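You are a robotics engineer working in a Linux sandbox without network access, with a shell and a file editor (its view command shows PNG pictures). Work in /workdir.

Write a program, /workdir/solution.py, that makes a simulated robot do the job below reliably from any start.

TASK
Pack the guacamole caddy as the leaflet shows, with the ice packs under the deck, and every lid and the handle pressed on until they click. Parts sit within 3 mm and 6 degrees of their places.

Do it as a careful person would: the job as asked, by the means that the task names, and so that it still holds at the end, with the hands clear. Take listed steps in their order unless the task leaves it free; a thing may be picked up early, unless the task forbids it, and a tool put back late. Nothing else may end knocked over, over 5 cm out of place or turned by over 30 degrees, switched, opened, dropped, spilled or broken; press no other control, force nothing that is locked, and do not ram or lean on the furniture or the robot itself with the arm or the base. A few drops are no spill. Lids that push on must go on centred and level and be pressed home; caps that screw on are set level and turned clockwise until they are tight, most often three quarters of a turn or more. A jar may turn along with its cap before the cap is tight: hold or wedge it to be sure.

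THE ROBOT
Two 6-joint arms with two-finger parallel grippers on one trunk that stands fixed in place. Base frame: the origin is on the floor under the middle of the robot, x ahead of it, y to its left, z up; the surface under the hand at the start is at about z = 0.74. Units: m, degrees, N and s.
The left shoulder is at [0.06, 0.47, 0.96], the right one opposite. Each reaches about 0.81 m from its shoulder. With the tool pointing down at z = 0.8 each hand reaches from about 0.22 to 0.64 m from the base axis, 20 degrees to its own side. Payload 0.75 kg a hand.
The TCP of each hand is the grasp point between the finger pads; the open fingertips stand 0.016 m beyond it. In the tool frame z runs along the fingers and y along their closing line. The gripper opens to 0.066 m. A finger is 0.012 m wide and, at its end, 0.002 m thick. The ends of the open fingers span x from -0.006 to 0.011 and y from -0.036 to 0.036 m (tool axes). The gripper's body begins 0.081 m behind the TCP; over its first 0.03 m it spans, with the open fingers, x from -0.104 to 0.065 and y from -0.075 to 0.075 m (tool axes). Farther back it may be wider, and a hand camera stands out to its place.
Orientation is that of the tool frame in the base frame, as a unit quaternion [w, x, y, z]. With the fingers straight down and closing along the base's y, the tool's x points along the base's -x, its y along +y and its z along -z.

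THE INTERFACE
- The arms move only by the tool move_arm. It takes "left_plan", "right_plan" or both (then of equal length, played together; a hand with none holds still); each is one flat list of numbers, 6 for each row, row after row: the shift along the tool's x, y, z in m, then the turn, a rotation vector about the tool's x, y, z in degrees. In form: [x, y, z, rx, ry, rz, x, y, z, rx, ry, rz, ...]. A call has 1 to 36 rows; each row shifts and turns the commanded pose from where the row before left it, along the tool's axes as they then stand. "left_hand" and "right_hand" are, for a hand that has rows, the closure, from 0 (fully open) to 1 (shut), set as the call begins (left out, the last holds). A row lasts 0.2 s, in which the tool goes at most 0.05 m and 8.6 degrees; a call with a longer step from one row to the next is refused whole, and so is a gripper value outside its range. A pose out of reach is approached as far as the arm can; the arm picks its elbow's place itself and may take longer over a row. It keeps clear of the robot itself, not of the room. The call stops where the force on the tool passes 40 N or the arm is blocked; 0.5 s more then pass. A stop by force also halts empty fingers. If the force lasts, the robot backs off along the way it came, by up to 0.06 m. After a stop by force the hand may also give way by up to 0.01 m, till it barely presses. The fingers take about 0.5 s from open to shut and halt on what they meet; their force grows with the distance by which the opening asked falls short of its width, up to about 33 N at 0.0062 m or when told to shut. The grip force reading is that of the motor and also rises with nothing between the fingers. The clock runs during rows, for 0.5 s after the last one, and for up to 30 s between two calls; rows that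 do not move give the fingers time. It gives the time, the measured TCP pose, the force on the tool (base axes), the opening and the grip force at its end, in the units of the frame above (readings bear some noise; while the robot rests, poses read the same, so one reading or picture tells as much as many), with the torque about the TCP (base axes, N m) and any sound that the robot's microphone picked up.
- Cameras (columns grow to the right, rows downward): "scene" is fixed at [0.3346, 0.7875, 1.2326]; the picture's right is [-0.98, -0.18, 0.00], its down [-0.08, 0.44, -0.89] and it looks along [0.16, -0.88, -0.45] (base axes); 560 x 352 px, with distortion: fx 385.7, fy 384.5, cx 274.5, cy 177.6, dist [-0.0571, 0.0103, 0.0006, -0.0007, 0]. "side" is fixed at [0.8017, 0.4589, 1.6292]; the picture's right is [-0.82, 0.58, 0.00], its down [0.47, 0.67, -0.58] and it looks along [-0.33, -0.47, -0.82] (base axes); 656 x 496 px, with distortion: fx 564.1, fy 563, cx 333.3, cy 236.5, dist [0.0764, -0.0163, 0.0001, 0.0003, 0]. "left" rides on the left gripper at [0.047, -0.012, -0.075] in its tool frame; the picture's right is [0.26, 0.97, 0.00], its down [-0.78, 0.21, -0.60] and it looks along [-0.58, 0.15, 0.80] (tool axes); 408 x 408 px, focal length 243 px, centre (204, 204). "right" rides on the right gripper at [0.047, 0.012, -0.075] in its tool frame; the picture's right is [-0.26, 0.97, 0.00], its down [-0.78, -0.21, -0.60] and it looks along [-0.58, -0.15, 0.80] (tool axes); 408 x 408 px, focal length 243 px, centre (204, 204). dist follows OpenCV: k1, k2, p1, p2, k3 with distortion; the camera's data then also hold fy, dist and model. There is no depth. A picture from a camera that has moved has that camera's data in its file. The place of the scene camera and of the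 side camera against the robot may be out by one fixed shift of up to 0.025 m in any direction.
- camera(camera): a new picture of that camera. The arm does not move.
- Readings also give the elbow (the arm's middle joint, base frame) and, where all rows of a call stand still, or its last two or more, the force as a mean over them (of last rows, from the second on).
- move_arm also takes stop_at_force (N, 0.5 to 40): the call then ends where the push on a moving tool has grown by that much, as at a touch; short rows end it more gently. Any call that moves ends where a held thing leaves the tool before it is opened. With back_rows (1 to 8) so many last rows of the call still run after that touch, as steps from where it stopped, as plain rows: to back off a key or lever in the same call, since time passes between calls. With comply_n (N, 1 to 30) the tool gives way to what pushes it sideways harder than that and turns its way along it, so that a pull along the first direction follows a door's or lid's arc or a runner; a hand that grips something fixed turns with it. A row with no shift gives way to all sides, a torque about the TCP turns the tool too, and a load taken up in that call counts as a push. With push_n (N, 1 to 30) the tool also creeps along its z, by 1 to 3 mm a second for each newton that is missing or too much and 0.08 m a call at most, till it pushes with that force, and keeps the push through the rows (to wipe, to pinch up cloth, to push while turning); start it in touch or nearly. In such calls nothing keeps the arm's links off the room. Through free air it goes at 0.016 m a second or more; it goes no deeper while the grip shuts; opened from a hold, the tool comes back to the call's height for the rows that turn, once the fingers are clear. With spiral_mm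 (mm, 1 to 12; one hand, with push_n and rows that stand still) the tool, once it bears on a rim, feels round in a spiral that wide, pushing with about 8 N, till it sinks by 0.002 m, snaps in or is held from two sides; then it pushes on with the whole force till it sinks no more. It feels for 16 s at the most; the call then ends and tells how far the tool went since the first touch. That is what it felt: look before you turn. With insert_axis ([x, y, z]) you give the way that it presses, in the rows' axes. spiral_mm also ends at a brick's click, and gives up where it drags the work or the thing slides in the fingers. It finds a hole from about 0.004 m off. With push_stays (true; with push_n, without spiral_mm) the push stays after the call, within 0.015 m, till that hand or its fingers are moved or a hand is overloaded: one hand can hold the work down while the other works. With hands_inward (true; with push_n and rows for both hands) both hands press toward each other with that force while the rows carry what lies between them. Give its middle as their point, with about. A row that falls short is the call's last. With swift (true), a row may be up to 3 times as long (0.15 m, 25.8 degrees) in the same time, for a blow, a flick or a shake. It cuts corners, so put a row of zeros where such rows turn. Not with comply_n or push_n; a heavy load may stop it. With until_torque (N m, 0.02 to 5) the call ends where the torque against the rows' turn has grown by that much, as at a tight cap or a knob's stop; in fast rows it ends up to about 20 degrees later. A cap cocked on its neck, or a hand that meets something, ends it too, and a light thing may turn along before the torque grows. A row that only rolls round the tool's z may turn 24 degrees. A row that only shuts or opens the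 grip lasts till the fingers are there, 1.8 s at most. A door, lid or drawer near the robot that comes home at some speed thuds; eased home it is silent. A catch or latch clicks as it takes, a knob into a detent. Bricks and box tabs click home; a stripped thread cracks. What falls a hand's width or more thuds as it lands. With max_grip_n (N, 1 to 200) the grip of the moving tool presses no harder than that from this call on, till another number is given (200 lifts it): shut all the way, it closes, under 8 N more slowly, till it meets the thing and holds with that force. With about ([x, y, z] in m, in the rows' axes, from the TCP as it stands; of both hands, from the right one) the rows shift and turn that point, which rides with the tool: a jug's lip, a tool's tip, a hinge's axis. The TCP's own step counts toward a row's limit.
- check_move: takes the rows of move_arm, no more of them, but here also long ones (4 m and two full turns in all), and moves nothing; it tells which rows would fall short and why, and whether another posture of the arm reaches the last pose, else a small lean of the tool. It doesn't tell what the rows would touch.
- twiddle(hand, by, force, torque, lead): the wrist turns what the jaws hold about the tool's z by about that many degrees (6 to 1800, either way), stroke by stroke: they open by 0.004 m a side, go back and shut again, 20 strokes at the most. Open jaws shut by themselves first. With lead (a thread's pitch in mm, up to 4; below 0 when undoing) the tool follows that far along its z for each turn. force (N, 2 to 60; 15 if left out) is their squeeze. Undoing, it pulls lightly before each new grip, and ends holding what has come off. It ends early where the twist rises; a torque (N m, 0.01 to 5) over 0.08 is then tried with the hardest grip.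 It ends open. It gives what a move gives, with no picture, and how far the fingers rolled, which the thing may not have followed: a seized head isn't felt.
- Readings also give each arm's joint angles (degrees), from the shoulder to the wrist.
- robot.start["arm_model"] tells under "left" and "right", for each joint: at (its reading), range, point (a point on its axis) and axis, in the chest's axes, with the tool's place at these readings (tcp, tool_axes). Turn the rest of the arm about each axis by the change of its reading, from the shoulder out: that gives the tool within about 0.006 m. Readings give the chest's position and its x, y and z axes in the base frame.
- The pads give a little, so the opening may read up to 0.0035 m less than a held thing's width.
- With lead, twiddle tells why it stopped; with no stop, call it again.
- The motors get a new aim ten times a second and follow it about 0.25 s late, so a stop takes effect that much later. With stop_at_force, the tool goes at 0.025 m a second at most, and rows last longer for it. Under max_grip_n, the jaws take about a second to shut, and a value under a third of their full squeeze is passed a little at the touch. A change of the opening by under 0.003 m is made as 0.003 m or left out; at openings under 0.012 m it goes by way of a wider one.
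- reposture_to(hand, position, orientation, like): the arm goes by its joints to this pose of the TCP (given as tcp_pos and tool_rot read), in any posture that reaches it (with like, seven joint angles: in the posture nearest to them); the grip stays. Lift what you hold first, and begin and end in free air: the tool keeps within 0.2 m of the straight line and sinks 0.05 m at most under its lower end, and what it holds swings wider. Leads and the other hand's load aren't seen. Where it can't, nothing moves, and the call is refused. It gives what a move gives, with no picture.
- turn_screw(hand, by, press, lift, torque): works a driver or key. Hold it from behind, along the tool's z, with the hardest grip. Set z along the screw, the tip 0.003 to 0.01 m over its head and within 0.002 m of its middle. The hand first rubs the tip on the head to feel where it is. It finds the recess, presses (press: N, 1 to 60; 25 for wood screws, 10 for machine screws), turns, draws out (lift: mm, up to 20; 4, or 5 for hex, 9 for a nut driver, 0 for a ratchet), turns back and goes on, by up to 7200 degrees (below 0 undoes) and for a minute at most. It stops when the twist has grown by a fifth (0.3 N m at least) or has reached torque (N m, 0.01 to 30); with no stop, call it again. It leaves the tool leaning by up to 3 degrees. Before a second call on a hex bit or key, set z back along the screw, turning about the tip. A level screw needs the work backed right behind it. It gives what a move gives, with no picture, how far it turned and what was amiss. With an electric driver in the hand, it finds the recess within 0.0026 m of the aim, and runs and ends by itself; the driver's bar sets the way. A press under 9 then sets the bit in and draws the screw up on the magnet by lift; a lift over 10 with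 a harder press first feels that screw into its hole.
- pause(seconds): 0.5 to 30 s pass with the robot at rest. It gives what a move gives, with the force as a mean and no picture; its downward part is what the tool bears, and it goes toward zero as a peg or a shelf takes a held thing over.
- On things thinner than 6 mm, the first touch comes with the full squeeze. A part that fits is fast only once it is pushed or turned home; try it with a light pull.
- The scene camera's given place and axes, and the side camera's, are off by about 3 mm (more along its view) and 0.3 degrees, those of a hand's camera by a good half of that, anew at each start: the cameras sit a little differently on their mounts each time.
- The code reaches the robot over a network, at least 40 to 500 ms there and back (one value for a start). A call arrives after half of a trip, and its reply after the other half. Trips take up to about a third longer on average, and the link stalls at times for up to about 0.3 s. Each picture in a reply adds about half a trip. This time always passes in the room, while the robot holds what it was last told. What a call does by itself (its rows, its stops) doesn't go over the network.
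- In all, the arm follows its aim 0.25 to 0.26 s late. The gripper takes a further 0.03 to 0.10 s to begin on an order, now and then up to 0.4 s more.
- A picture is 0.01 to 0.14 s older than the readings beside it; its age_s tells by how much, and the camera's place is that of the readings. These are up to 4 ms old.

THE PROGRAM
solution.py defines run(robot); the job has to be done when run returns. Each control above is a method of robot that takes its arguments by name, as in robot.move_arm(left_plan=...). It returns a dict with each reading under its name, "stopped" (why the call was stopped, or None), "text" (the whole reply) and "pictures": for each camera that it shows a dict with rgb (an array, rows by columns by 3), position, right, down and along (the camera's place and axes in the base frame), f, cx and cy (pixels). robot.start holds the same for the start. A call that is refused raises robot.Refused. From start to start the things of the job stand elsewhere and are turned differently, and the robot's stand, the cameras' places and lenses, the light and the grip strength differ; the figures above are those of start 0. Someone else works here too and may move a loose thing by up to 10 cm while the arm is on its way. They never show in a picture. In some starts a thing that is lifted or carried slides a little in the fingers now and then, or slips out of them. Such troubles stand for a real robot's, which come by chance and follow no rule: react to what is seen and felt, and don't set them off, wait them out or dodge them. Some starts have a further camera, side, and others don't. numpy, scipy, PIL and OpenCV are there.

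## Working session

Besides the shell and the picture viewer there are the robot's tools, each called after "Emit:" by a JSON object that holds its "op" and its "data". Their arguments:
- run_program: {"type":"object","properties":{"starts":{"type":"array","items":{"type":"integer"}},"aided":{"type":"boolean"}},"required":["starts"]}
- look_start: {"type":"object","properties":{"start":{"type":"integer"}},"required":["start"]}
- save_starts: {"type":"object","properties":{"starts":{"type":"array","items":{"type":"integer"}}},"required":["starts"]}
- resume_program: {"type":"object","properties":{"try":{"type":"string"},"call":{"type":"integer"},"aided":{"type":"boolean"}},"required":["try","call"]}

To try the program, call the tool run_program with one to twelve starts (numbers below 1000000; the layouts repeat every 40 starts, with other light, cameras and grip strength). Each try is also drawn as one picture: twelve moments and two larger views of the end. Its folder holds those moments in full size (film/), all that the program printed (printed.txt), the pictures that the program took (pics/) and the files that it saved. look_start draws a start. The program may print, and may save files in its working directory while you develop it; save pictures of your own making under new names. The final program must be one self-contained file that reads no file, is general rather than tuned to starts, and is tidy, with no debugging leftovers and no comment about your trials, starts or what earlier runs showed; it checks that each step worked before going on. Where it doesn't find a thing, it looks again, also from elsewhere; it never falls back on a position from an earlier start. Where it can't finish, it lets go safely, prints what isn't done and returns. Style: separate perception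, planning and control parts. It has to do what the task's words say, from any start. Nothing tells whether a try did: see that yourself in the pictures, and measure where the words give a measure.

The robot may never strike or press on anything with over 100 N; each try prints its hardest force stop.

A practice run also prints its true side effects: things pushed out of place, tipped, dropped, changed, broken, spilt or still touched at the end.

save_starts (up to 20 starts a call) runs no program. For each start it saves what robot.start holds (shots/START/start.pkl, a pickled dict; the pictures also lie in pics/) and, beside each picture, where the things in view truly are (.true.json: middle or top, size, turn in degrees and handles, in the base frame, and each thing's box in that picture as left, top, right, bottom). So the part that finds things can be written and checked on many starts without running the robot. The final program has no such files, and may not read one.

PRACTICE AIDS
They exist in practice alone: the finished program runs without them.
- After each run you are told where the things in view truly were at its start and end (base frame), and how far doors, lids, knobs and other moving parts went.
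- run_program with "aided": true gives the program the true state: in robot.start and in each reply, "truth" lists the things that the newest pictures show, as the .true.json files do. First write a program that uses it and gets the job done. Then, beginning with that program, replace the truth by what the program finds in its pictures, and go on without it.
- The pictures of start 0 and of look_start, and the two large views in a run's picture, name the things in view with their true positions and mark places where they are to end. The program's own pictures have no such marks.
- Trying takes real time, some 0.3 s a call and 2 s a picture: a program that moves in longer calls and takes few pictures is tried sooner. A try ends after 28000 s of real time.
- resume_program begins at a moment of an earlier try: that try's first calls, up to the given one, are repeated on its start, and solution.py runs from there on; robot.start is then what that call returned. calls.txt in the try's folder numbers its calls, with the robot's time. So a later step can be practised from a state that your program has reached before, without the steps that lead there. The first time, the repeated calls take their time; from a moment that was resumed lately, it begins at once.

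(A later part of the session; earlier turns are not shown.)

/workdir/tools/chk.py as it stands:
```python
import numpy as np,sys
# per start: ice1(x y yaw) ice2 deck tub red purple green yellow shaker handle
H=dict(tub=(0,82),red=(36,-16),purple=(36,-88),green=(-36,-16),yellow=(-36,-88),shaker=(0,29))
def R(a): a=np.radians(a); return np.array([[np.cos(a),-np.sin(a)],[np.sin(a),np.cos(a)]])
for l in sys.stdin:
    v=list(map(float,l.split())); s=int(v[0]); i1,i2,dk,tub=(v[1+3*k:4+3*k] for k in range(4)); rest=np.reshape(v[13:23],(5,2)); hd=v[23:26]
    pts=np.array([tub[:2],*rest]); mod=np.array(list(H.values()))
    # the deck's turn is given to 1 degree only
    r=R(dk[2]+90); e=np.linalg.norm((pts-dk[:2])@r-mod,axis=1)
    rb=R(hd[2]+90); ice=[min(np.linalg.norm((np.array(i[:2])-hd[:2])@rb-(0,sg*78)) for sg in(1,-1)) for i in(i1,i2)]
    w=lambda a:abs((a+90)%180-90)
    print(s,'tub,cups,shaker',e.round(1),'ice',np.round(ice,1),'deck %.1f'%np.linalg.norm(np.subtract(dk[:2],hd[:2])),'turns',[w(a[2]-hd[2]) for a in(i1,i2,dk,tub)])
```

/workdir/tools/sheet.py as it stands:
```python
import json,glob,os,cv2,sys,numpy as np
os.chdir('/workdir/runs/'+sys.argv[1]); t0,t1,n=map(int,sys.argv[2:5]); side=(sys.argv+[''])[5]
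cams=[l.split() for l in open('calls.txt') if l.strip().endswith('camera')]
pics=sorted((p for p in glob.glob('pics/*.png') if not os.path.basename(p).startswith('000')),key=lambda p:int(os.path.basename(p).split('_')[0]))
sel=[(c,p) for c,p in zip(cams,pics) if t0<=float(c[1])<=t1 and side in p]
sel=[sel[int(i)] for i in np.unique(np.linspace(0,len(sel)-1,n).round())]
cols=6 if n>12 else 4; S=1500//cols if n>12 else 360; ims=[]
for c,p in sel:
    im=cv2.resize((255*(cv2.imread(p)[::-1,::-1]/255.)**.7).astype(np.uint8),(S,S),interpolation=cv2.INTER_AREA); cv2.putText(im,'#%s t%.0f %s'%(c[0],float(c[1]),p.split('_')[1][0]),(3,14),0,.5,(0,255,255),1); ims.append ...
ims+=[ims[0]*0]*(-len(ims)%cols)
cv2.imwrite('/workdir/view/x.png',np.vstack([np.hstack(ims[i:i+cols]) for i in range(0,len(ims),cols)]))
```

View /workdir/view/x.png

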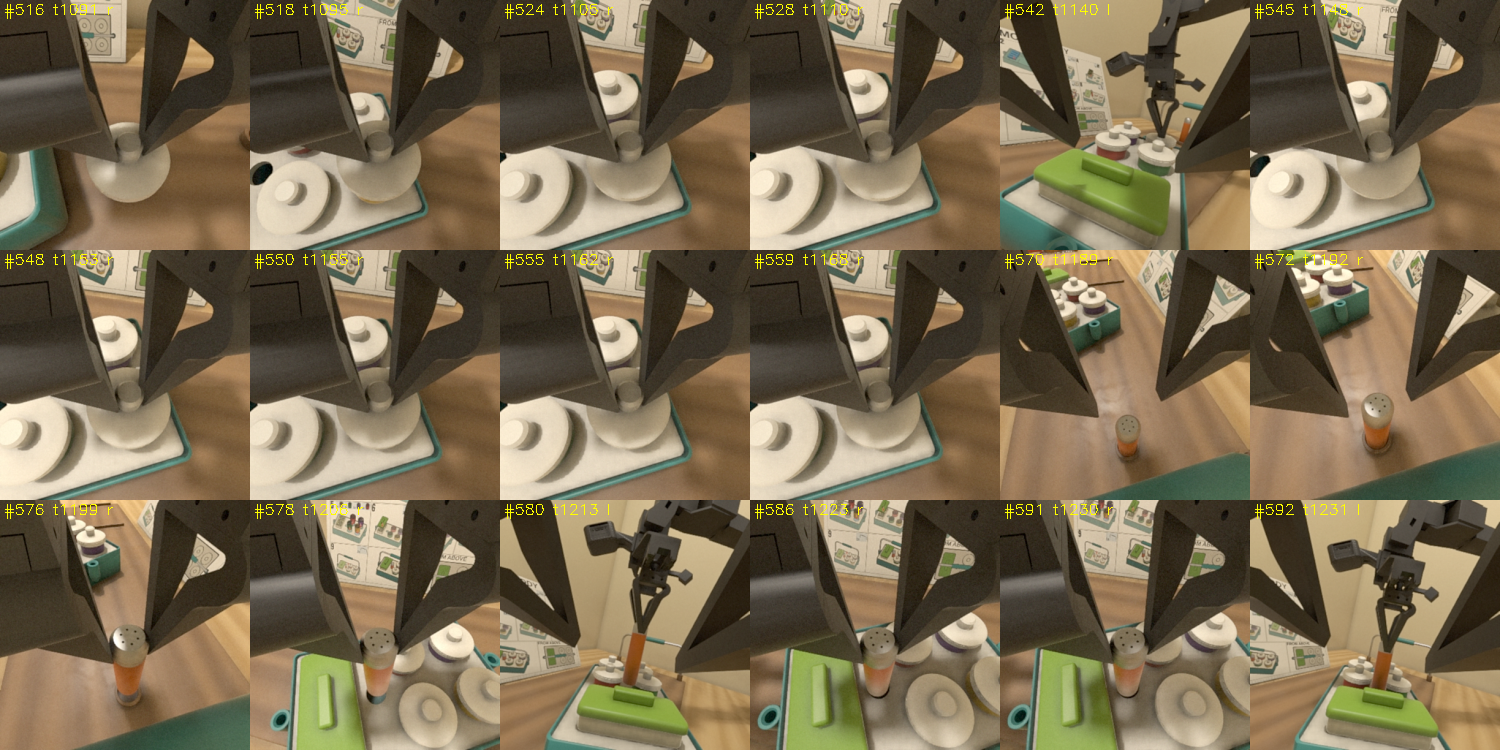

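Emit:
{"op": "run_program", "data": {"starts": [144,145,146,147,148,149,150,151,152,153,154,155]}}

```text
start 144: the program ran to its end; ended at 1441 s after 672 calls; force stops 0; side effects: none; picture: runs/050_start144/film.png
truly, at the start (base frame, m): blue ice pack middle [0.431, 0.313, 0.761], turned -160.0 degrees; blue ice pack middle [0.467, 0.152, 0.761], turned 165.0 degrees; white cup deck middle [0.65, 0.195, 0.765], turned -90.0 degrees; guacamole tub middle [0.472, -0.022, 0.777], turned 0.0 degrees; red tomato cup middle [0.63, -0.305, 0.777], turned -90.0 degrees; purple onion cup middle [0.712, -0.305, 0.777], turned -90.0 degrees; green cilantro cup middle [0.63, -0.39, 0.777], turned -90.0 degrees; yellow corn cup middle [0.702, -0.413, 0.777], turned -144.0 degrees; orange chili shaker middle [0.59, -0.455, 0.8], turned -90.0 degrees; green tub cover middle [0.419, -0.221, 0.763], turned -94.0 degrees; white cup lid middle [0.546, -0.305, 0.764], turned -90.0 degrees; white cup lid middle [0.546, -0.392, 0.764], turned -90.0 degrees; white cup lid middle [0.434, -0.298, 0.764], turned 86.0 degrees; white cup lid middle [0.435, -0.43, 0.764], turned -161.0 degrees; carrying handle middle [0.59, -0.508, 0.825], turned 0.0 degrees; long walnut board middle [0.59, -0.1, 0.758], turned -90.0 degrees
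truly, at the end (base frame, m): blue ice pack middle [0.54, -0.203, 0.765], turned 107.0 degrees; blue ice pack middle [0.493, -0.055, 0.765], turned 107.0 degrees; white cup deck middle [0.518, -0.128, 0.8], turned -73.0 degrees; guacamole tub middle [0.494, -0.05, 0.803], turned 107.0 degrees; red tomato cup middle [0.557, -0.133, 0.803], turned -71.0 degrees; purple onion cup middle [0.578, -0.203, 0.803], turned -41.0 degrees; green cilantro cup middle [0.489, -0.154, 0.803], turned -69.0 degrees; yellow corn cup middle [0.51, -0.223, 0.803], turned -93.0 degrees; orange chili shaker middle [0.508, -0.101, 0.804], turned 48.0 degrees; green tub cover middle [0.494, -0.05, 0.834], turned 107.0 degrees; white cup lid middle [0.489, -0.154, 0.834], turned -148.0 degrees; white cup lid middle [0.51, -0.223, 0.834], turned -42.0 degrees; white cup lid middle [0.557, -0.133, 0.834], turned 90.0 degrees; white cup lid middle [0.578, -0.203, 0.834], turned -8.0 degrees; carrying handle middle [0.517, -0.129, 0.855], turned 107.0 degrees; red tape gun middle [0.424, 0.569, 0.769], turned 10.0 degrees
The caddy is packed.

start 145: the program ran to its end; ended at 1167 s after 614 calls; force stops 0; side effects: none; picture: runs/050_start145/film.png
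truly, at the start (base frame, m): blue ice pack middle [0.502, 0.324, 0.761], turned 2.0 degrees; blue ice pack middle [0.5, 0.12, 0.761], turned 0.0 degrees; white cup deck middle [0.65, 0.195, 0.765], turned -90.0 degrees; guacamole tub middle [0.459, -0.008, 0.777], turned 5.0 degrees; red tomato cup middle [0.63, -0.305, 0.777], turned -90.0 degrees; purple onion cup middle [0.712, -0.305, 0.777], turned -90.0 degrees; green cilantro cup middle [0.63, -0.39, 0.777], turned -90.0 degrees; yellow corn cup middle [0.722, -0.437, 0.777], turned 51.0 degrees; orange chili shaker middle [0.59, -0.455, 0.8], turned -90.0 degrees; green tub cover middle [0.472, -0.178, 0.764], turned 0.0 degrees; white cup lid middle [0.546, -0.305, 0.764], turned -90.0 degrees; white cup lid middle [0.546, -0.392, 0.764], turned -90.0 degrees; white cup lid middle [0.459, -0.305, 0.764], turned -90.0 degrees; white cup lid middle [0.416, -0.398, 0.761], turned -124.0 degrees; carrying handle middle [0.59, -0.508, 0.825], turned 0.0 degrees; long walnut board middle [0.59, -0.1, 0.758], turned -90.0 degrees
truly, at the end (base frame, m): blue ice pack middle [0.481, -0.054, 0.765], turned -62.0 degrees; blue ice pack middle [0.552, -0.191, 0.765], turned -62.0 degrees; white cup deck middle [0.516, -0.121, 0.8], turned -62.0 degrees; guacamole tub middle [0.478, -0.048, 0.803], turned -62.0 degrees; red tomato cup middle [0.556, -0.118, 0.803], turned -60.0 degrees; purple onion cup middle [0.59, -0.182, 0.803], turned -75.0 degrees; green cilantro cup middle [0.492, -0.152, 0.803], turned -60.0 degrees; yellow corn cup middle [0.526, -0.216, 0.803], turned 64.0 degrees; orange chili shaker middle [0.502, -0.096, 0.804], turned 42.0 degrees; green tub cover middle [0.478, -0.048, 0.834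], turned 118.0 degrees; white cup lid middle [0.492, -0.152, 0.834], turned -1.0 degrees; white cup lid middle [0.526, -0.216, 0.834], turned -47.0 degrees; white cup lid middle [0.59, -0.182, 0.834], turned -76.0 degrees; white cup lid middle [0.556, -0.118, 0.834], turned 113.0 degrees; carrying handle middle [0.516, -0.123, 0.855], turned 118.0 degrees; red tape gun middle [0.424, 0.569, 0.769], turned 10.0 degrees
Trying again: the deck left the fingers
The caddy is packed.

start 146: the program ran to its end; ended at 1231 s after 655 calls; force stops 0; side effects: none; picture: runs/050_start146/film.png
truly, at the start (base frame, m): blue ice pack middle [0.429, 0.261, 0.761], turned -57.0 degrees; blue ice pack middle [0.452, 0.12, 0.761], turned 148.0 degrees; white cup deck middle [0.65, 0.195, 0.765], turned -90.0 degrees; guacamole tub middle [0.472, -0.022, 0.777], turned 0.0 degrees; red tomato cup middle [0.647, -0.295, 0.777], turned -179.0 degrees; purple onion cup middle [0.712, -0.305, 0.777], turned -90.0 degrees; green cilantro cup middle [0.63, -0.39, 0.777], turned -90.0 degrees; yellow corn cup middle [0.712, -0.39, 0.777], turned -90.0 degrees; orange chili shaker middle [0.59, -0.455, 0.8], turned -90.0 degrees; green tub cover middle [0.472, -0.178, 0.764], turned 0.0 degrees; white cup lid middle [0.546, -0.305, 0.764], turned -90.0 degrees; white cup lid middle [0.546, -0.392, 0.764], turned -90.0 degrees; white cup lid middle [0.449, -0.294, 0.764], turned 82.0 degrees; white cup lid middle [0.459, -0.392, 0.764], turned -90.0 degrees; carrying handle middle [0.59, -0.508, 0.825], turned 0.0 degrees; long walnut board middle [0.59, -0.1, 0.758], turned -90.0 degrees
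truly, at the end (base frame, m): blue ice pack middle [0.55, -0.184, 0.765], turned 117.0 degrees; white cup deck middle [0.514, -0.115, 0.8], turned -63.0 degrees; guacamole tub middle [0.477, -0.041, 0.803], turned -63.0 degrees; red tomato cup middle [0.554, -0.112, 0.803], turned -165.0 degrees; purple onion cup middle [0.587, -0.175, 0.803], turned -73.0 degrees; green cilantro cup middle [0.49, -0.145, 0.803], turned -62.0 degrees; yellow corn cup middle [0.523, -0.209, 0.803], turned -1.0 degrees; orange chili shaker middle [0.5, -0.089, 0.804], turned 43.0 degrees; green tub cover middle [0.477, -0.041, 0.834], turned -63.0 degrees; white cup lid middle [0.49, -0.145, 0.834], turned -77.0 degrees; white cup lid middle [0.523, -0.209, 0.834], turned -47.0 degrees; white cup lid middle [0.554, -0.112, 0.834], turned 93.0 degrees; white cup lid middle [0.587, -0.175, 0.834], turned -77.0 degrees; carrying handle middle [0.513, -0.116, 0.855], turned 117.0 degrees; red tape gun middle [0.424, 0.569, 0.769], turned 10.0 degrees
Trying again: the cover has moved
Trying again: the deck left the fingers
The caddy is packed.

start 147: the program ran to its end; ended at 1196 s after 650 calls; force stops 0; side effects: none; picture: runs/050_start147/film.png
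truly, at the start (base frame, m): blue ice pack middle [0.501, 0.308, 0.761], turned -130.0 degrees; blue ice pack middle [0.475, 0.13, 0.761], turned 42.0 degrees; white cup deck middle [0.65, 0.195, 0.765], turned -90.0 degrees; guacamole tub middle [0.456, -0.003, 0.777], turned 133.0 degrees; red tomato cup middle [0.641, -0.318, 0.777], turned 71.0 degrees; purple onion cup middle [0.712, -0.305, 0.777], turned -90.0 degrees; green cilantro cup middle [0.63, -0.39, 0.777], turned -90.0 degrees; yellow corn cup middle [0.704, -0.42, 0.777], turned 23.0 degrees; orange chili shaker middle [0.59, -0.455, 0.8], turned -90.0 degrees; green tub cover middle [0.472, -0.178, 0.764], turned 0.0 degrees; white cup lid middle [0.546, -0.305, 0.764], turned -90.0 degrees; white cup lid middle [0.546, -0.392, 0.764], turned -90.0 degrees; white cup lid middle [0.459, -0.305, 0.764], turned -90.0 degrees; white cup lid middle [0.419, -0.383, 0.763], turned -158.0 degrees; carrying handle middle [0.59, -0.508, 0.825], turned 0.0 degrees; long walnut board middle [0.59, -0.1, 0.758], turned -90.0 degrees
truly, at the end (base frame, m): blue ice pack middle [0.478, -0.054, 0.765], turned 116.0 degrees; blue ice pack middle [0.548, -0.192, 0.765], turned -64.0 degrees; white cup deck middle [0.513, -0.123, 0.8], turned -64.0 degrees; guacamole tub middle [0.476, -0.051, 0.803], turned 116.0 degrees; red tomato cup middle [0.552, -0.122, 0.803], turned 68.0 degrees; purple onion cup middle [0.584, -0.187, 0.803], turned -75.0 degrees; green cilantro cup middle [0.487, -0.154, 0.803], turned -62.0 degrees; yellow corn cup middle [0.519, -0.219, 0.803], turned 80.0 degrees; orange chili shaker middle [0.5, -0.098, 0.804], turned 40.0 degrees; green tub cover middle [0.476, -0.051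, 0.834], turned 116.0 degrees; white cup lid middle [0.487, -0.154, 0.834], turned -19.0 degrees; white cup lid middle [0.519, -0.219, 0.834], turned -48.0 degrees; white cup lid middle [0.584, -0.187, 0.834], turned -93.0 degrees; white cup lid middle [0.552, -0.122, 0.834], turned 61.0 degrees; carrying handle middle [0.512, -0.123, 0.855], turned 116.0 degrees; red tape gun middle [0.424, 0.569, 0.769], turned 10.0 degrees
Trying again: the ice has moved
The caddy is packed.

start 148: the program ran to its end; ended at 1220 s after 670 calls; force stops 0; side effects: none; picture: runs/050_start148/film.png
truly, at the start (base frame, m): blue ice pack middle [0.47, 0.304, 0.761], turned 129.0 degrees; blue ice pack middle [0.5, 0.12, 0.761], turned 0.0 degrees; white cup deck middle [0.65, 0.195, 0.765], turned -90.0 degrees; guacamole tub middle [0.359, 0.118, 0.767], turned 8.0 degrees; red tomato cup middle [0.63, -0.305, 0.777], turned -90.0 degrees; purple onion cup middle [0.712, -0.305, 0.777], turned -90.0 degrees; green cilantro cup middle [0.63, -0.39, 0.777], turned -90.0 degrees; yellow corn cup middle [0.696, -0.42, 0.777], turned 171.0 degrees; orange chili shaker middle [0.59, -0.455, 0.8], turned -90.0 degrees; green tub cover middle [0.416, -0.059, 0.762], turned -14.0 degrees; white cup lid middle [0.534, -0.301, 0.764], turned 178.0 degrees; white cup lid middle [0.546, -0.392, 0.764], turned -90.0 degrees; white cup lid middle [0.459, -0.305, 0.764], turned -90.0 degrees; white cup lid middle [0.436, -0.209, 0.764], turned -127.0 degrees; carrying handle middle [0.59, -0.508, 0.825], turned 0.0 degrees; teal caddy base middle [0.62, -0.1, 0.78], turned -90.0 degrees
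truly, at the end (base frame, m): blue ice pack middle [0.56, -0.177, 0.765], turned -63.0 degrees; blue ice pack middle [0.49, -0.039, 0.765], turned -63.0 degrees; white cup deck middle [0.525, -0.108, 0.8], turned -63.0 degrees; guacamole tub middle [0.488, -0.034, 0.803], turned -63.0 degrees; red tomato cup middle [0.564, -0.106, 0.803], turned -64.0 degrees; purple onion cup middle [0.598, -0.171, 0.803], turned -72.0 degrees; green cilantro cup middle [0.501, -0.138, 0.803], turned -62.0 degrees; yellow corn cup middle [0.533, -0.203, 0.803], turned -131.0 degrees; orange chili shaker middle [0.512, -0.082, 0.804], turned 42.0 degrees; green tub cover middle [0.488, -0.034, 0.834], turned -63.0 degrees; white cup lid middle [0.501, -0.138, 0.834], turned -93.0 degrees; white cup lid middle [0.533, -0.203, 0.834], turned -48.0 degrees; white cup lid middle [0.598, -0.171, 0.834], turned -87.0 degrees; white cup lid middle [0.564, -0.106, 0.834], turned -86.0 degrees; carrying handle middle [0.526, -0.107, 0.855], turned 117.0 degrees; red tape gun middle [0.424, 0.569, 0.769], turned 10.0 degrees
The caddy is packed.

start 149: the program ran to its end; ended at 1175 s after 602 calls; force stops 0; side effects: none; picture: runs/050_start149/film.png
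truly, at the start (base frame, m): blue ice pack middle [0.509, 0.308, 0.761], turned 28.0 degrees; blue ice pack middle [0.481, 0.171, 0.761], turned 13.0 degrees; white cup deck middle [0.65, 0.195, 0.765], turned -90.0 degrees; guacamole tub middle [0.467, 0.026, 0.777], turned 0.0 degrees; red tomato cup middle [0.63, -0.305, 0.777], turned -90.0 degrees; purple onion cup middle [0.705, -0.298, 0.777], turned -2.0 degrees; green cilantro cup middle [0.63, -0.39, 0.777], turned -90.0 degrees; yellow corn cup middle [0.712, -0.39, 0.777], turned -90.0 degrees; orange chili shaker middle [0.59, -0.455, 0.8], turned -90.0 degrees; green tub cover middle [0.443, -0.16, 0.764], turned -53.0 degrees; white cup lid middle [0.546, -0.305, 0.764], turned -90.0 degrees; white cup lid middle [0.546, -0.392, 0.764], turned -90.0 degrees; white cup lid middle [0.414, -0.315, 0.761], turned 51.0 degrees; white cup lid middle [0.445, -0.406, 0.764], turned -102.0 degrees; carrying handle middle [0.59, -0.508, 0.825], turned 0.0 degrees; long walnut board middle [0.59, -0.1, 0.758], turned -90.0 degrees
truly, at the end (base frame, m): blue ice pack middle [0.489, -0.055, 0.765], turned -72.0 degrees; blue ice pack middle [0.537, -0.201, 0.765], turned -72.0 degrees; white cup deck middle [0.513, -0.128, 0.8], turned -72.0 degrees; guacamole tub middle [0.487, -0.05, 0.803], turned -72.0 degrees; red tomato cup middle [0.553, -0.131, 0.803], turned -70.0 degrees; purple onion cup middle [0.574, -0.201, 0.803], turned -13.0 degrees; green cilantro cup middle [0.484, -0.153, 0.803], turned -71.0 degrees; yellow corn cup middle [0.506, -0.223, 0.803], turned -101.0 degrees; orange chili shaker middle [0.505, -0.1, 0.804], turned 34.0 degrees; green tub cover middle [0.487, -0.05, 0.834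], turned 108.0 degrees; white cup lid middle [0.484, -0.153, 0.834], turned -146.0 degrees; white cup lid middle [0.506, -0.223, 0.834], turned -42.0 degrees; white cup lid middle [0.553, -0.131, 0.834], turned -82.0 degrees; white cup lid middle [0.574, -0.201, 0.834], turned -70.0 degrees; carrying handle middle [0.512, -0.128, 0.855], turned 108.0 degrees; red tape gun middle [0.424, 0.569, 0.769], turned 10.0 degrees
Trying again: the tub left the fingers
The caddy is packed.

start 150: the program ran to its end; ended at 1233 s after 588 calls; force stops 0; side effects: none; picture: runs/050_start150/film.png
truly, at the start (base frame, m): blue ice pack middle [0.426, 0.271, 0.761], turned -15.0 degrees; blue ice pack middle [0.499, 0.128, 0.761], turned 159.0 degrees; white cup deck middle [0.65, 0.145, 0.765], turned -90.0 degrees; guacamole tub middle [0.444, -0.079, 0.777], turned -132.0 degrees; red tomato cup middle [0.63, -0.355, 0.777], turned -90.0 degrees; purple onion cup middle [0.712, -0.355, 0.777], turned -90.0 degrees; green cilantro cup middle [0.63, -0.44, 0.777], turned -90.0 degrees; yellow corn cup middle [0.732, -0.437, 0.777], turned 158.0 degrees; orange chili shaker middle [0.59, -0.505, 0.8], turned -90.0 degrees; green tub cover middle [0.431, -0.232, 0.764], turned -166.0 degrees; white cup lid middle [0.546, -0.355, 0.764], turned -90.0 degrees; white cup lid middle [0.546, -0.442, 0.764], turned -90.0 degrees; white cup lid middle [0.459, -0.355, 0.764], turned -90.0 degrees; white cup lid middle [0.437, -0.437, 0.764], turned -23.0 degrees; carrying handle middle [0.59, -0.558, 0.825], turned 0.0 degrees; long walnut board middle [0.59, -0.15, 0.758], turned -90.0 degrees
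truly, at the end (base frame, m): blue ice pack middle [0.546, -0.238, 0.765], turned -62.0 degrees; blue ice pack middle [0.472, -0.1, 0.765], turned 118.0 degrees; white cup deck middle [0.509, -0.169, 0.8], turned -62.0 degrees; guacamole tub middle [0.47, -0.096, 0.803], turned 118.0 degrees; red tomato cup middle [0.549, -0.165, 0.803], turned -73.0 degrees; purple onion cup middle [0.583, -0.23, 0.803], turned -76.0 degrees; green cilantro cup middle [0.485, -0.2, 0.803], turned -76.0 degrees; yellow corn cup middle [0.519, -0.264, 0.803], turned -129.0 degrees; orange chili shaker middle [0.495, -0.144, 0.804], turned -151.0 degrees; green tub cover middle [0.47, -0.096, 0.834], turned 118.0 degrees; white cup lid middle [0.485, -0.2, 0.834], turned -76.0 degrees; white cup lid middle [0.519, -0.264, 0.834], turned -46.0 degrees; white cup lid middle [0.583, -0.23, 0.834], turned -91.0 degrees; white cup lid middle [0.549, -0.165, 0.834], turned 6.0 degrees; carrying handle middle [0.508, -0.169, 0.855], turned 118.0 degrees; red tape gun middle [0.424, 0.519, 0.769], turned 10.0 degrees
Trying again: the tub has moved
The caddy is packed.

start 151: the program ran to its end; ended at 1528 s after 752 calls; force stops 0; side effects: none; picture: runs/050_start151/film.png
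truly, at the start (base frame, m): blue ice pack middle [0.411, 0.153, 0.758], turned -13.0 degrees; blue ice pack middle [0.5, 0.12, 0.761], turned 0.0 degrees; white cup deck middle [0.65, 0.195, 0.765], turned -90.0 degrees; guacamole tub middle [0.446, -0.014, 0.777], turned 82.0 degrees; red tomato cup middle [0.63, -0.305, 0.777], turned -90.0 degrees; purple onion cup middle [0.712, -0.305, 0.777], turned -90.0 degrees; green cilantro cup middle [0.63, -0.39, 0.777], turned -90.0 degrees; yellow corn cup middle [0.712, -0.39, 0.777], turned -90.0 degrees; orange chili shaker middle [0.59, -0.455, 0.8], turned -90.0 degrees; green tub cover middle [0.415, -0.171, 0.762], turned -94.0 degrees; white cup lid middle [0.546, -0.305, 0.764], turned -90.0 degrees; white cup lid middle [0.546, -0.392, 0.764], turned -90.0 degrees; white cup lid middle [0.446, -0.287, 0.764], turned 17.0 degrees; white cup lid middle [0.416, -0.388, 0.761], turned -165.0 degrees; carrying handle middle [0.59, -0.508, 0.825], turned 0.0 degrees; long walnut board middle [0.59, -0.1, 0.758], turned -90.0 degrees
truly, at the end (base frame, m): blue ice pack middle [0.555, -0.174, 0.765], turned -61.0 degrees; blue ice pack middle [0.478, -0.04, 0.765], turned -61.0 degrees; white cup deck middle [0.517, -0.106, 0.8], turned -61.0 degrees; guacamole tub middle [0.477, -0.034, 0.803], turned 120.0 degrees; red tomato cup middle [0.556, -0.103, 0.803], turned -72.0 degrees; purple onion cup middle [0.592, -0.165, 0.803], turned -78.0 degrees; green cilantro cup middle [0.493, -0.138, 0.803], turned -61.0 degrees; yellow corn cup middle [0.529, -0.2, 0.803], turned -59.0 degrees; orange chili shaker middle [0.502, -0.081, 0.804], turned 42.0 degrees; green tub cover middle [0.477, -0.034, 0.834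], turned 120.0 degrees; white cup lid middle [0.493, -0.138, 0.834], turned -60.0 degrees; white cup lid middle [0.529, -0.2, 0.834], turned -43.0 degrees; white cup lid middle [0.592, -0.165, 0.834], turned 12.0 degrees; white cup lid middle [0.556, -0.103, 0.834], turned 73.0 degrees; carrying handle middle [0.516, -0.107, 0.855], turned 119.0 degrees; red tape gun middle [0.424, 0.569, 0.769], turned 10.0 degrees
Trying again: the ice is not where it was
Trying again: the place for the deck is not where it was
The caddy is packed.

start 152: the program ran to its end; ended at 1105 s after 597 calls; force stops 0; side effects: none; picture: runs/050_start152/film.png
truly, at the start (base frame, m): blue ice pack middle [0.401, 0.205, 0.758], turned -122.0 degrees; blue ice pack middle [0.48, 0.084, 0.761], turned -128.0 degrees; white cup deck middle [0.65, 0.145, 0.765], turned -90.0 degrees; guacamole tub middle [0.397, -0.056, 0.77], turned -1.0 degrees; red tomato cup middle [0.63, -0.355, 0.777], turned -90.0 degrees; purple onion cup middle [0.723, -0.361, 0.777], turned 70.0 degrees; green cilantro cup middle [0.63, -0.44, 0.777], turned -90.0 degrees; yellow corn cup middle [0.712, -0.44, 0.777], turned -90.0 degrees; orange chili shaker middle [0.59, -0.505, 0.8], turned -90.0 degrees; green tub cover middle [0.472, -0.228, 0.764], turned 0.0 degrees; white cup lid middle [0.546, -0.355, 0.764], turned -90.0 degrees; white cup lid middle [0.546, -0.442, 0.764], turned -90.0 degrees; white cup lid middle [0.437, -0.353, 0.764], turned 80.0 degrees; white cup lid middle [0.459, -0.442, 0.764], turned -90.0 degrees; carrying handle middle [0.59, -0.558, 0.825], turned 0.0 degrees; long walnut board middle [0.59, -0.15, 0.758], turned -90.0 degrees
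truly, at the end (base frame, m): blue ice pack middle [0.546, -0.234, 0.765], turned 117.0 degrees; blue ice pack middle [0.475, -0.096, 0.765], turned 118.0 degrees; white cup deck middle [0.511, -0.165, 0.8], turned -63.0 degrees; guacamole tub middle [0.474, -0.092, 0.803], turned -63.0 degrees; red tomato cup middle [0.551, -0.163, 0.803], turned -80.0 degrees; purple onion cup middle [0.583, -0.226, 0.803], turned 99.0 degrees; green cilantro cup middle [0.486, -0.196, 0.803], turned -63.0 degrees; yellow corn cup middle [0.52, -0.261, 0.803], turned -64.0 degrees; orange chili shaker middle [0.497, -0.14, 0.804], turned -152.0 degrees; green tub cover middle [0.474, -0.092, 0.834], turned -63.0 degrees; white cup lid middle [0.486, -0.196, 0.834], turned -62.0 degrees; white cup lid middle [0.52, -0.261, 0.834], turned -47.0 degrees; white cup lid middle [0.551, -0.163, 0.834], turned 104.0 degrees; white cup lid middle [0.583, -0.226, 0.834], turned -62.0 degrees; carrying handle middle [0.51, -0.165, 0.855], turned 117.0 degrees; red tape gun middle [0.424, 0.519, 0.769], turned 10.0 degrees
The caddy is packed.

start 153: the program ran to its end; ended at 1959 s after 1092 calls; force stops 0; side effects: none; picture: runs/050_start153/film.png
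truly, at the start (base frame, m): blue ice pack middle [0.406, 0.275, 0.757], turned -171.0 degrees; blue ice pack middle [0.47, 0.153, 0.761], turned -83.0 degrees; white cup deck middle [0.65, 0.245, 0.765], turned -90.0 degrees; guacamole tub middle [0.443, 0.031, 0.777], turned 94.0 degrees; red tomato cup middle [0.63, -0.255, 0.777], turned -90.0 degrees; purple onion cup middle [0.726, -0.262, 0.777], turned 154.0 degrees; green cilantro cup middle [0.63, -0.34, 0.777], turned -90.0 degrees; yellow corn cup middle [0.712, -0.34, 0.777], turned -90.0 degrees; orange chili shaker middle [0.59, -0.405, 0.8], turned -90.0 degrees; green tub cover middle [0.472, -0.128, 0.764], turned 0.0 degrees; white cup lid middle [0.546, -0.255, 0.764], turned -90.0 degrees; white cup lid middle [0.546, -0.342, 0.764], turned -90.0 degrees; white cup lid middle [0.413, -0.262, 0.76], turned 17.0 degrees; white cup lid middle [0.418, -0.379, 0.762], turned 36.0 degrees; carrying handle middle [0.59, -0.458, 0.825], turned 0.0 degrees; long walnut board middle [0.59, -0.05, 0.758], turned -90.0 degrees
truly, at the end (base frame, m): blue ice pack middle [0.531, -0.16, 0.765], turned 111.0 degrees; blue ice pack middle [0.474, -0.017, 0.765], turned 111.0 degrees; white cup deck middle [0.502, -0.089, 0.8], turned -69.0 degrees; guacamole tub middle [0.473, -0.011, 0.803], turned -69.0 degrees; red tomato cup middle [0.541, -0.091, 0.803], turned -85.0 degrees; purple onion cup middle [0.568, -0.158, 0.803], turned 119.0 degrees; green cilantro cup middle [0.475, -0.116, 0.803], turned -67.0 degrees; yellow corn cup middle [0.501, -0.184, 0.803], turned -113.0 degrees; orange chili shaker middle [0.491, -0.062, 0.804], turned 37.0 degrees; green tub cover middle [0.473, -0.011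, 0.834], turned 112.0 degrees; white cup lid middle [0.475, -0.116, 0.834], turned 112.0 degrees; white cup lid middle [0.501, -0.184, 0.834], turned -39.0 degrees; white cup lid middle [0.541, -0.091, 0.834], turned 99.0 degrees; white cup lid middle [0.568, -0.158, 0.834], turned -97.0 degrees; carrying handle middle [0.502, -0.088, 0.855], turned 111.0 degrees
Trying again: the ice left the fingers
Trying again: the deck sticks 10 mm above its place
Trying again: the red left the fingers
Trying again: the purple left the fingers
The caddy is packed.

start 154: the program ran to its end; ended at 1611 s after 861 calls; force stops 0; side effects: none; picture: runs/050_start154/film.png
truly, at the start (base frame, m): blue ice pack middle [0.419, 0.275, 0.76], turned -55.0 degrees; blue ice pack middle [0.418, 0.116, 0.76], turned -46.0 degrees; white cup deck middle [0.65, 0.195, 0.765], turned -90.0 degrees; guacamole tub middle [0.472, -0.022, 0.777], turned 0.0 degrees; red tomato cup middle [0.63, -0.305, 0.777], turned -90.0 degrees; purple onion cup middle [0.712, -0.305, 0.777], turned -90.0 degrees; green cilantro cup middle [0.63, -0.39, 0.777], turned -90.0 degrees; yellow corn cup middle [0.706, -0.416, 0.777], turned 135.0 degrees; orange chili shaker middle [0.59, -0.455, 0.8], turned -90.0 degrees; green tub cover middle [0.456, -0.145, 0.764], turned 78.0 degrees; white cup lid middle [0.546, -0.305, 0.764], turned -90.0 degrees; white cup lid middle [0.546, -0.392, 0.764], turned -90.0 degrees; white cup lid middle [0.447, -0.273, 0.764], turned 157.0 degrees; white cup lid middle [0.459, -0.392, 0.764], turned -90.0 degrees; carrying handle middle [0.59, -0.508, 0.825], turned 0.0 degrees; long walnut board middle [0.59, -0.1, 0.758], turned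 -90.0 degrees
truly, at the end (base frame, m): blue ice pack middle [0.478, -0.048, 0.765], turned 117.0 degrees; blue ice pack middle [0.548, -0.186, 0.765], turned -64.0 degrees; white cup deck middle [0.513, -0.116, 0.8], turned -63.0 degrees; guacamole tub middle [0.477, -0.042, 0.803], turned -63.0 degrees; red tomato cup middle [0.552, -0.114, 0.803], turned -62.0 degrees; purple onion cup middle [0.585, -0.179, 0.803], turned -77.0 degrees; green cilantro cup middle [0.488, -0.147, 0.803], turned -53.0 degrees; yellow corn cup middle [0.521, -0.21, 0.803], turned 173.0 degrees; orange chili shaker middle [0.499, -0.09, 0.804], turned 42.0 degrees; green tub cover middle [0.477, -0.042, 0.834], turned -63.0 degrees; white cup lid middle [0.488, -0.147, 0.834], turned -55.0 degrees; white cup lid middle [0.521, -0.21, 0.834], turned -48.0 degrees; white cup lid middle [0.552, -0.114, 0.834], turned 171.0 degrees; white cup lid middle [0.585, -0.179, 0.834], turned -63.0 degrees; carrying handle middle [0.512, -0.117, 0.855], turned 117.0 degrees; red tape gun middle [0.424, 0.569, 0.769], turned 10.0 degrees
The caddy is packed.

start 155: the program ran to its end; ended at 1199 s after 637 calls; force stops 0; side effects: none; picture: runs/050_start155/film.png
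truly, at the start (base frame, m): blue ice pack middle [0.391, 0.199, 0.757], turned -107.0 degrees; blue ice pack middle [0.5, 0.12, 0.761], turned 0.0 degrees; white cup deck middle [0.65, 0.195, 0.765], turned -90.0 degrees; guacamole tub middle [0.415, -0.013, 0.775], turned -147.0 degrees; red tomato cup middle [0.63, -0.305, 0.777], turned -90.0 degrees; purple onion cup middle [0.712, -0.305, 0.777], turned -90.0 degrees; green cilantro cup middle [0.634, -0.378, 0.777], turned 26.0 degrees; yellow corn cup middle [0.71, -0.419, 0.777], turned 83.0 degrees; orange chili shaker middle [0.59, -0.455, 0.8], turned -90.0 degrees; green tub cover middle [0.472, -0.162, 0.764], turned -9.0 degrees; white cup lid middle [0.538, -0.316, 0.764], turned 83.0 degrees; white cup lid middle [0.546, -0.392, 0.764], turned -90.0 degrees; white cup lid middle [0.418, -0.291, 0.762], turned 137.0 degrees; white cup lid middle [0.459, -0.392, 0.764], turned -90.0 degrees; carrying handle middle [0.59, -0.508, 0.825], turned 0.0 degrees; long walnut board middle [0.59, -0.1, 0.758], turned -90.0 degrees
truly, at the end (base frame, m): blue ice pack middle [0.542, -0.213, 0.765], turned 109.0 degrees; blue ice pack middle [0.491, -0.067, 0.765], turned -71.0 degrees; white cup deck middle [0.517, -0.14, 0.8], turned -71.0 degrees; guacamole tub middle [0.489, -0.062, 0.803], turned 109.0 degrees; red tomato cup middle [0.557, -0.143, 0.803], turned -100.0 degrees; purple onion cup middle [0.58, -0.212, 0.803], turned -116.0 degrees; green cilantro cup middle [0.489, -0.167, 0.803], turned 45.0 degrees; yellow corn cup middle [0.512, -0.235, 0.803], turned 87.0 degrees; orange chili shaker middle [0.507, -0.113, 0.804], turned 32.0 degrees; green tub cover middle [0.489, -0.062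, 0.834], turned -71.0 degrees; white cup lid middle [0.489, -0.167, 0.834], turned -153.0 degrees; white cup lid middle [0.512, -0.235, 0.834], turned -41.0 degrees; white cup lid middle [0.557, -0.143, 0.834], turned -8.0 degrees; white cup lid middle [0.58, -0.212, 0.834], turned -71.0 degrees; carrying handle middle [0.516, -0.14, 0.855], turned 109.0 degrees; red tape gun middle [0.424, 0.569, 0.769], turned 10.0 degrees
Trying again: the ice has moved
The caddy is packed.
```

```bash
cd /workdir && python tools/chk.py <<'EOF'
144 540 -203 107 493 -55 107 518 -128 -73 494 -50 107 557 -133 578 -203 489 -154 510 -223 508 -101 517 -129 107
145 481 -54 -62 552 -191 -62 516 -121 -62 478 -48 -62 556 -118 590 -182 492 -152 526 -216 502 -96 516 -123 118
146 550 -184 117 550 -184 117 514 -115 -63 477 -41 -63 554 -112 587 -175 490 -145 523 -209 500 -89 513 -116 117
147 478 -54 116 548 -192 -64 513 -123 -64 476 -51 116 552 -122 584 -187 487 -154 519 -219 500 -98 512 -123 116
148 560 -177 -63 490 -39 -63 525 -108 -63 488 -34 -63 564 -106 598 -171 501 -138 533 -203 512 -82 526 -107 117
149 489 -55 -72 537 -201 -72 513 -128 -72 487 -50 -72 553 -131 574 -201 484 -153 506 -223 505 -100 512 -128 108
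150 546 -238 -62 472 -100 118 509 -169 -62 470 -96 118 549 -165 583 -230 485 -200 519 -264 495 -144 508 -169 118
151 555 -174 -61 478 -40 -61 517 -106 -61 477 -34 120 556 -103 592 -165 493 -138 529 -200 502 -81 516 -107 119
152 546 -234 117 475 -96 118 511 -165 -63 474 -92 -63 551 -163 583 -226 486 -196 520 -261 497 -140 510 -165 117
153 531 -160 111 474 -17 111 502 -89 -69 473 -11 -69 541 -91 568 -158 475 -116 501 -184 491 -62 502 -88 111
154 478 -48 117 548 -186 -64 513 -116 -63 477 -42 -63 552 -114 585 -179 488 -147 521 -210 499 -90 512 -117 117
155 542 -213 109 491 -67 -71 517 -140 -71 489 -62 109 557 -143 580 -212 489 -167 512 -235 507 -113 516 -140 109
EOF
cd tools && python sheet.py 050_start146 280 640 24
```

```text
144 tub,cups,shaker [0.4 0.2 1.4 0.8 0.8 1.7] ice [0.6 1.3] deck 1.4 turns [0.0, 0.0, 0.0, 0.0]
145 tub,cups,shaker [0.8 0.7 0.9 0.3 0.6 0.7] ice [1.6 1.1] deck 2.0 turns [0.0, 0.0, 0.0, 0.0]
146 tub,cups,shaker [1.  1.1 2.3 1.  1.4 0.8] ice [2.2 2.2] deck 1.4 turns [0.0, 0.0, 0.0, 0.0]
147 tub,cups,shaker [2.  0.5 0.7 1.1 1.1 1.1] ice [1.1 2.1] deck 1.0 turns [0.0, 0.0, 0.0, 0.0]
148 tub,cups,shaker [1.  0.4 1.3 1.  0.3 0.2] ice [1.5 1.6] deck 1.4 turns [0.0, 0.0, 0.0, 0.0]
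149 tub,cups,shaker [0.7 1.4 0.6 1.4 0.2 1. ] ice [1.6 1.5] deck 1.0 turns [0.0, 0.0, 0.0, 0.0]
150 tub,cups,shaker [0.8 1.4 0.9 0.3 0.6 0.7] ice [1.4 0.6] deck 1.0 turns [0.0, 0.0, 0.0, 0.0]
151 tub,cups,shaker [0.4 0.5 1.  0.6 0.9 1. ] ice [1.7 1.2] deck 1.4 turns [0.0, 0.0, 0.0, 1.0]
152 tub,cups,shaker [0.2 0.7 1.1 0.4 1.7 1.2] ice [0.8 0.6] deck 1.0 turns [0.0, 1.0, 0.0, 0.0]
153 tub,cups,shaker [1.5 0.3 0.9 1.2 1.1 0.6] ice [1.3 1.8] deck 1.0 turns [0.0, 0.0, 0.0, 0.0]
154 tub,cups,shaker [1.5 0.4 0.9 0.4 0.8 0.8] ice [1.5 0.8] deck 1.4 turns [0.0, 1.0, 0.0, 0.0]
155 tub,cups,shaker [1.4 0.9 0.6 0.8 0.4 0.7] ice [1.  0.8] deck 1.0 turns [0.0, 0.0, 0.0, 0.0]
```

View /workdir/view/x.png

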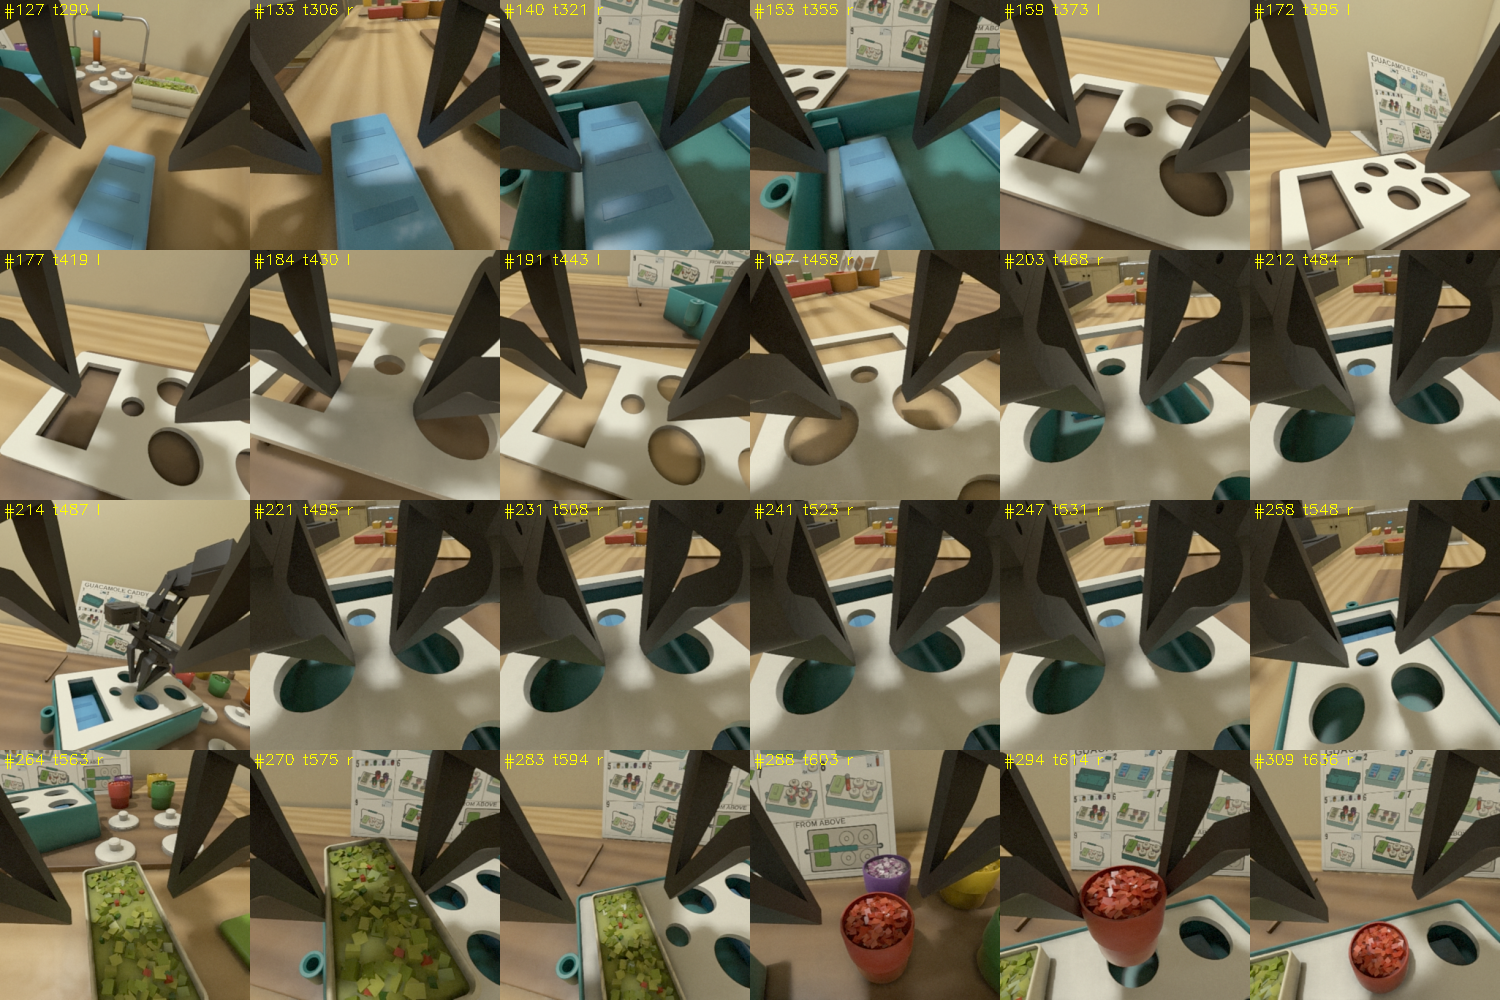

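```bash
cd /workdir && cmp solution.py /tmp/final_v3.py && grep -n -i -E "truth|debug|trial|\bopen\(|pickle|imwrite|imread|np\.load|np\.save|TODO|XXX|start [0-9]|earlier|sleep" solution.py; grep -n "print(" solution.py; grep -n "^\s*#" solution.py | grep -v "=====" | cut -c1-150; sed -n 1,32p solution.py; python -m pyflakes solution.py 2>/dev/null
```

```text
446:            trials = np.array([(points - middle) @ turn(Z, yaw).T + middle + shifts for yaw in yaws])
447:            pixels = self.project(trials)
594:    def contrast(trial, width):
595:        across = view.project(points, trial)[:, None] + np.array(normals)[:, None] * np.linspace(-1, 1, 8)[:, None] * width
599:        trials = [frame(np.multiply(shift, size * MM)) @ lens for shift in product((-1, 0, 1), repeat=3)]
600:        lens = max(trials, key=lambda trial: contrast(trial, width))
1114:        blank, trials = self.save(), []
1119:            trials.append((sum(map(self.agreement, views)), self.save()))
1120:        self.restore(max(trials, key=lambda trial: trial[0])[1])
2302:                print(f"Trying again: {trouble}")
2315:        print(f"Not packed: {', '.join(undone)}." if undone else "The caddy is packed.")
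21:# Geometry
223:# The kit, the leaflet's layout and the gripper
301:# The portion by whose colour a part is found, where that is not the whole of it.
304:# The turn after which a part looks the same; 0 for round ones.
307:# Corners of a finger and of its carriage in the tool's frame, with y from the pad outward.
318:# Perception: one picture
321:# Each colour from shade to light, as logarithms of red over green, blue over green and brightness.
497:        # A top face is lighter than the wall below it, and a pale part is lighter than what lies behind.
570:        # Blur lets a whole outline look a little wider or narrower: that is solved for and set aside.
717:# Perception: what is known of the whole scene
1132:# Planning
1135:# A way for the fingers to take a part (mm, degrees): the middle of the bite, the way that the hand faces, the width
1136:# between the pads, the height of the fingertips, how far up the pads the bite lies, the opening to come with,
1137:# how much of a makeshift it is, and how the hand may lean sideways and tip forward.
1158:# Shut fingers on top of a flat part, to slide it.
1160:# How far a part may be tipped about its y axis as it is set down, if it can't be stood upright. A tub drops onto its
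1161:# foot from there, and the handle can only lie.
1164:# A place for a part: its pose on a carrier, the depth from the first possible touch, and whether it must click.
1166:# A way to hold a part: the tool's pose in the part's frame.
1168:# A stop on the table: the grasp that brings a part there, its pose there, and the cost of bringing it on.
1338:        # The middle of the table is kept for what has to pass from one hand to the other.
1485:# Control: one arm
1749:# Control: taking, carrying and setting parts
1761:# Where to aim, against the middle of a seat, as one attempt follows another.
2111:# The job
"""Packs the guacamole caddy as its leaflet shows.

Perception fits models of the parts to the hand cameras' pictures, and keeps their poses and the errors of the arms'
readings in one filter. Planning chooses grasps, places and routes. Control carries these out, checking each move by
sight, by the readings or by the click. The job, at the end of the file, strings the steps together.
"""

from collections import namedtuple
from contextlib import suppress
from copy import copy
from itertools import product

import cv2
import numpy as np
from scipy.spatial.transform import Rotation

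MM = 0.001
X, Y, Z = np.eye(3)

# ======================================================================
# Geometry
# ======================================================================


def spin(vector):
    return cv2.Rodrigues(np.array(vector, float))[0]


def turn(axis, degrees):
    return spin(np.asarray(axis, float) * np.radians(degrees))
```

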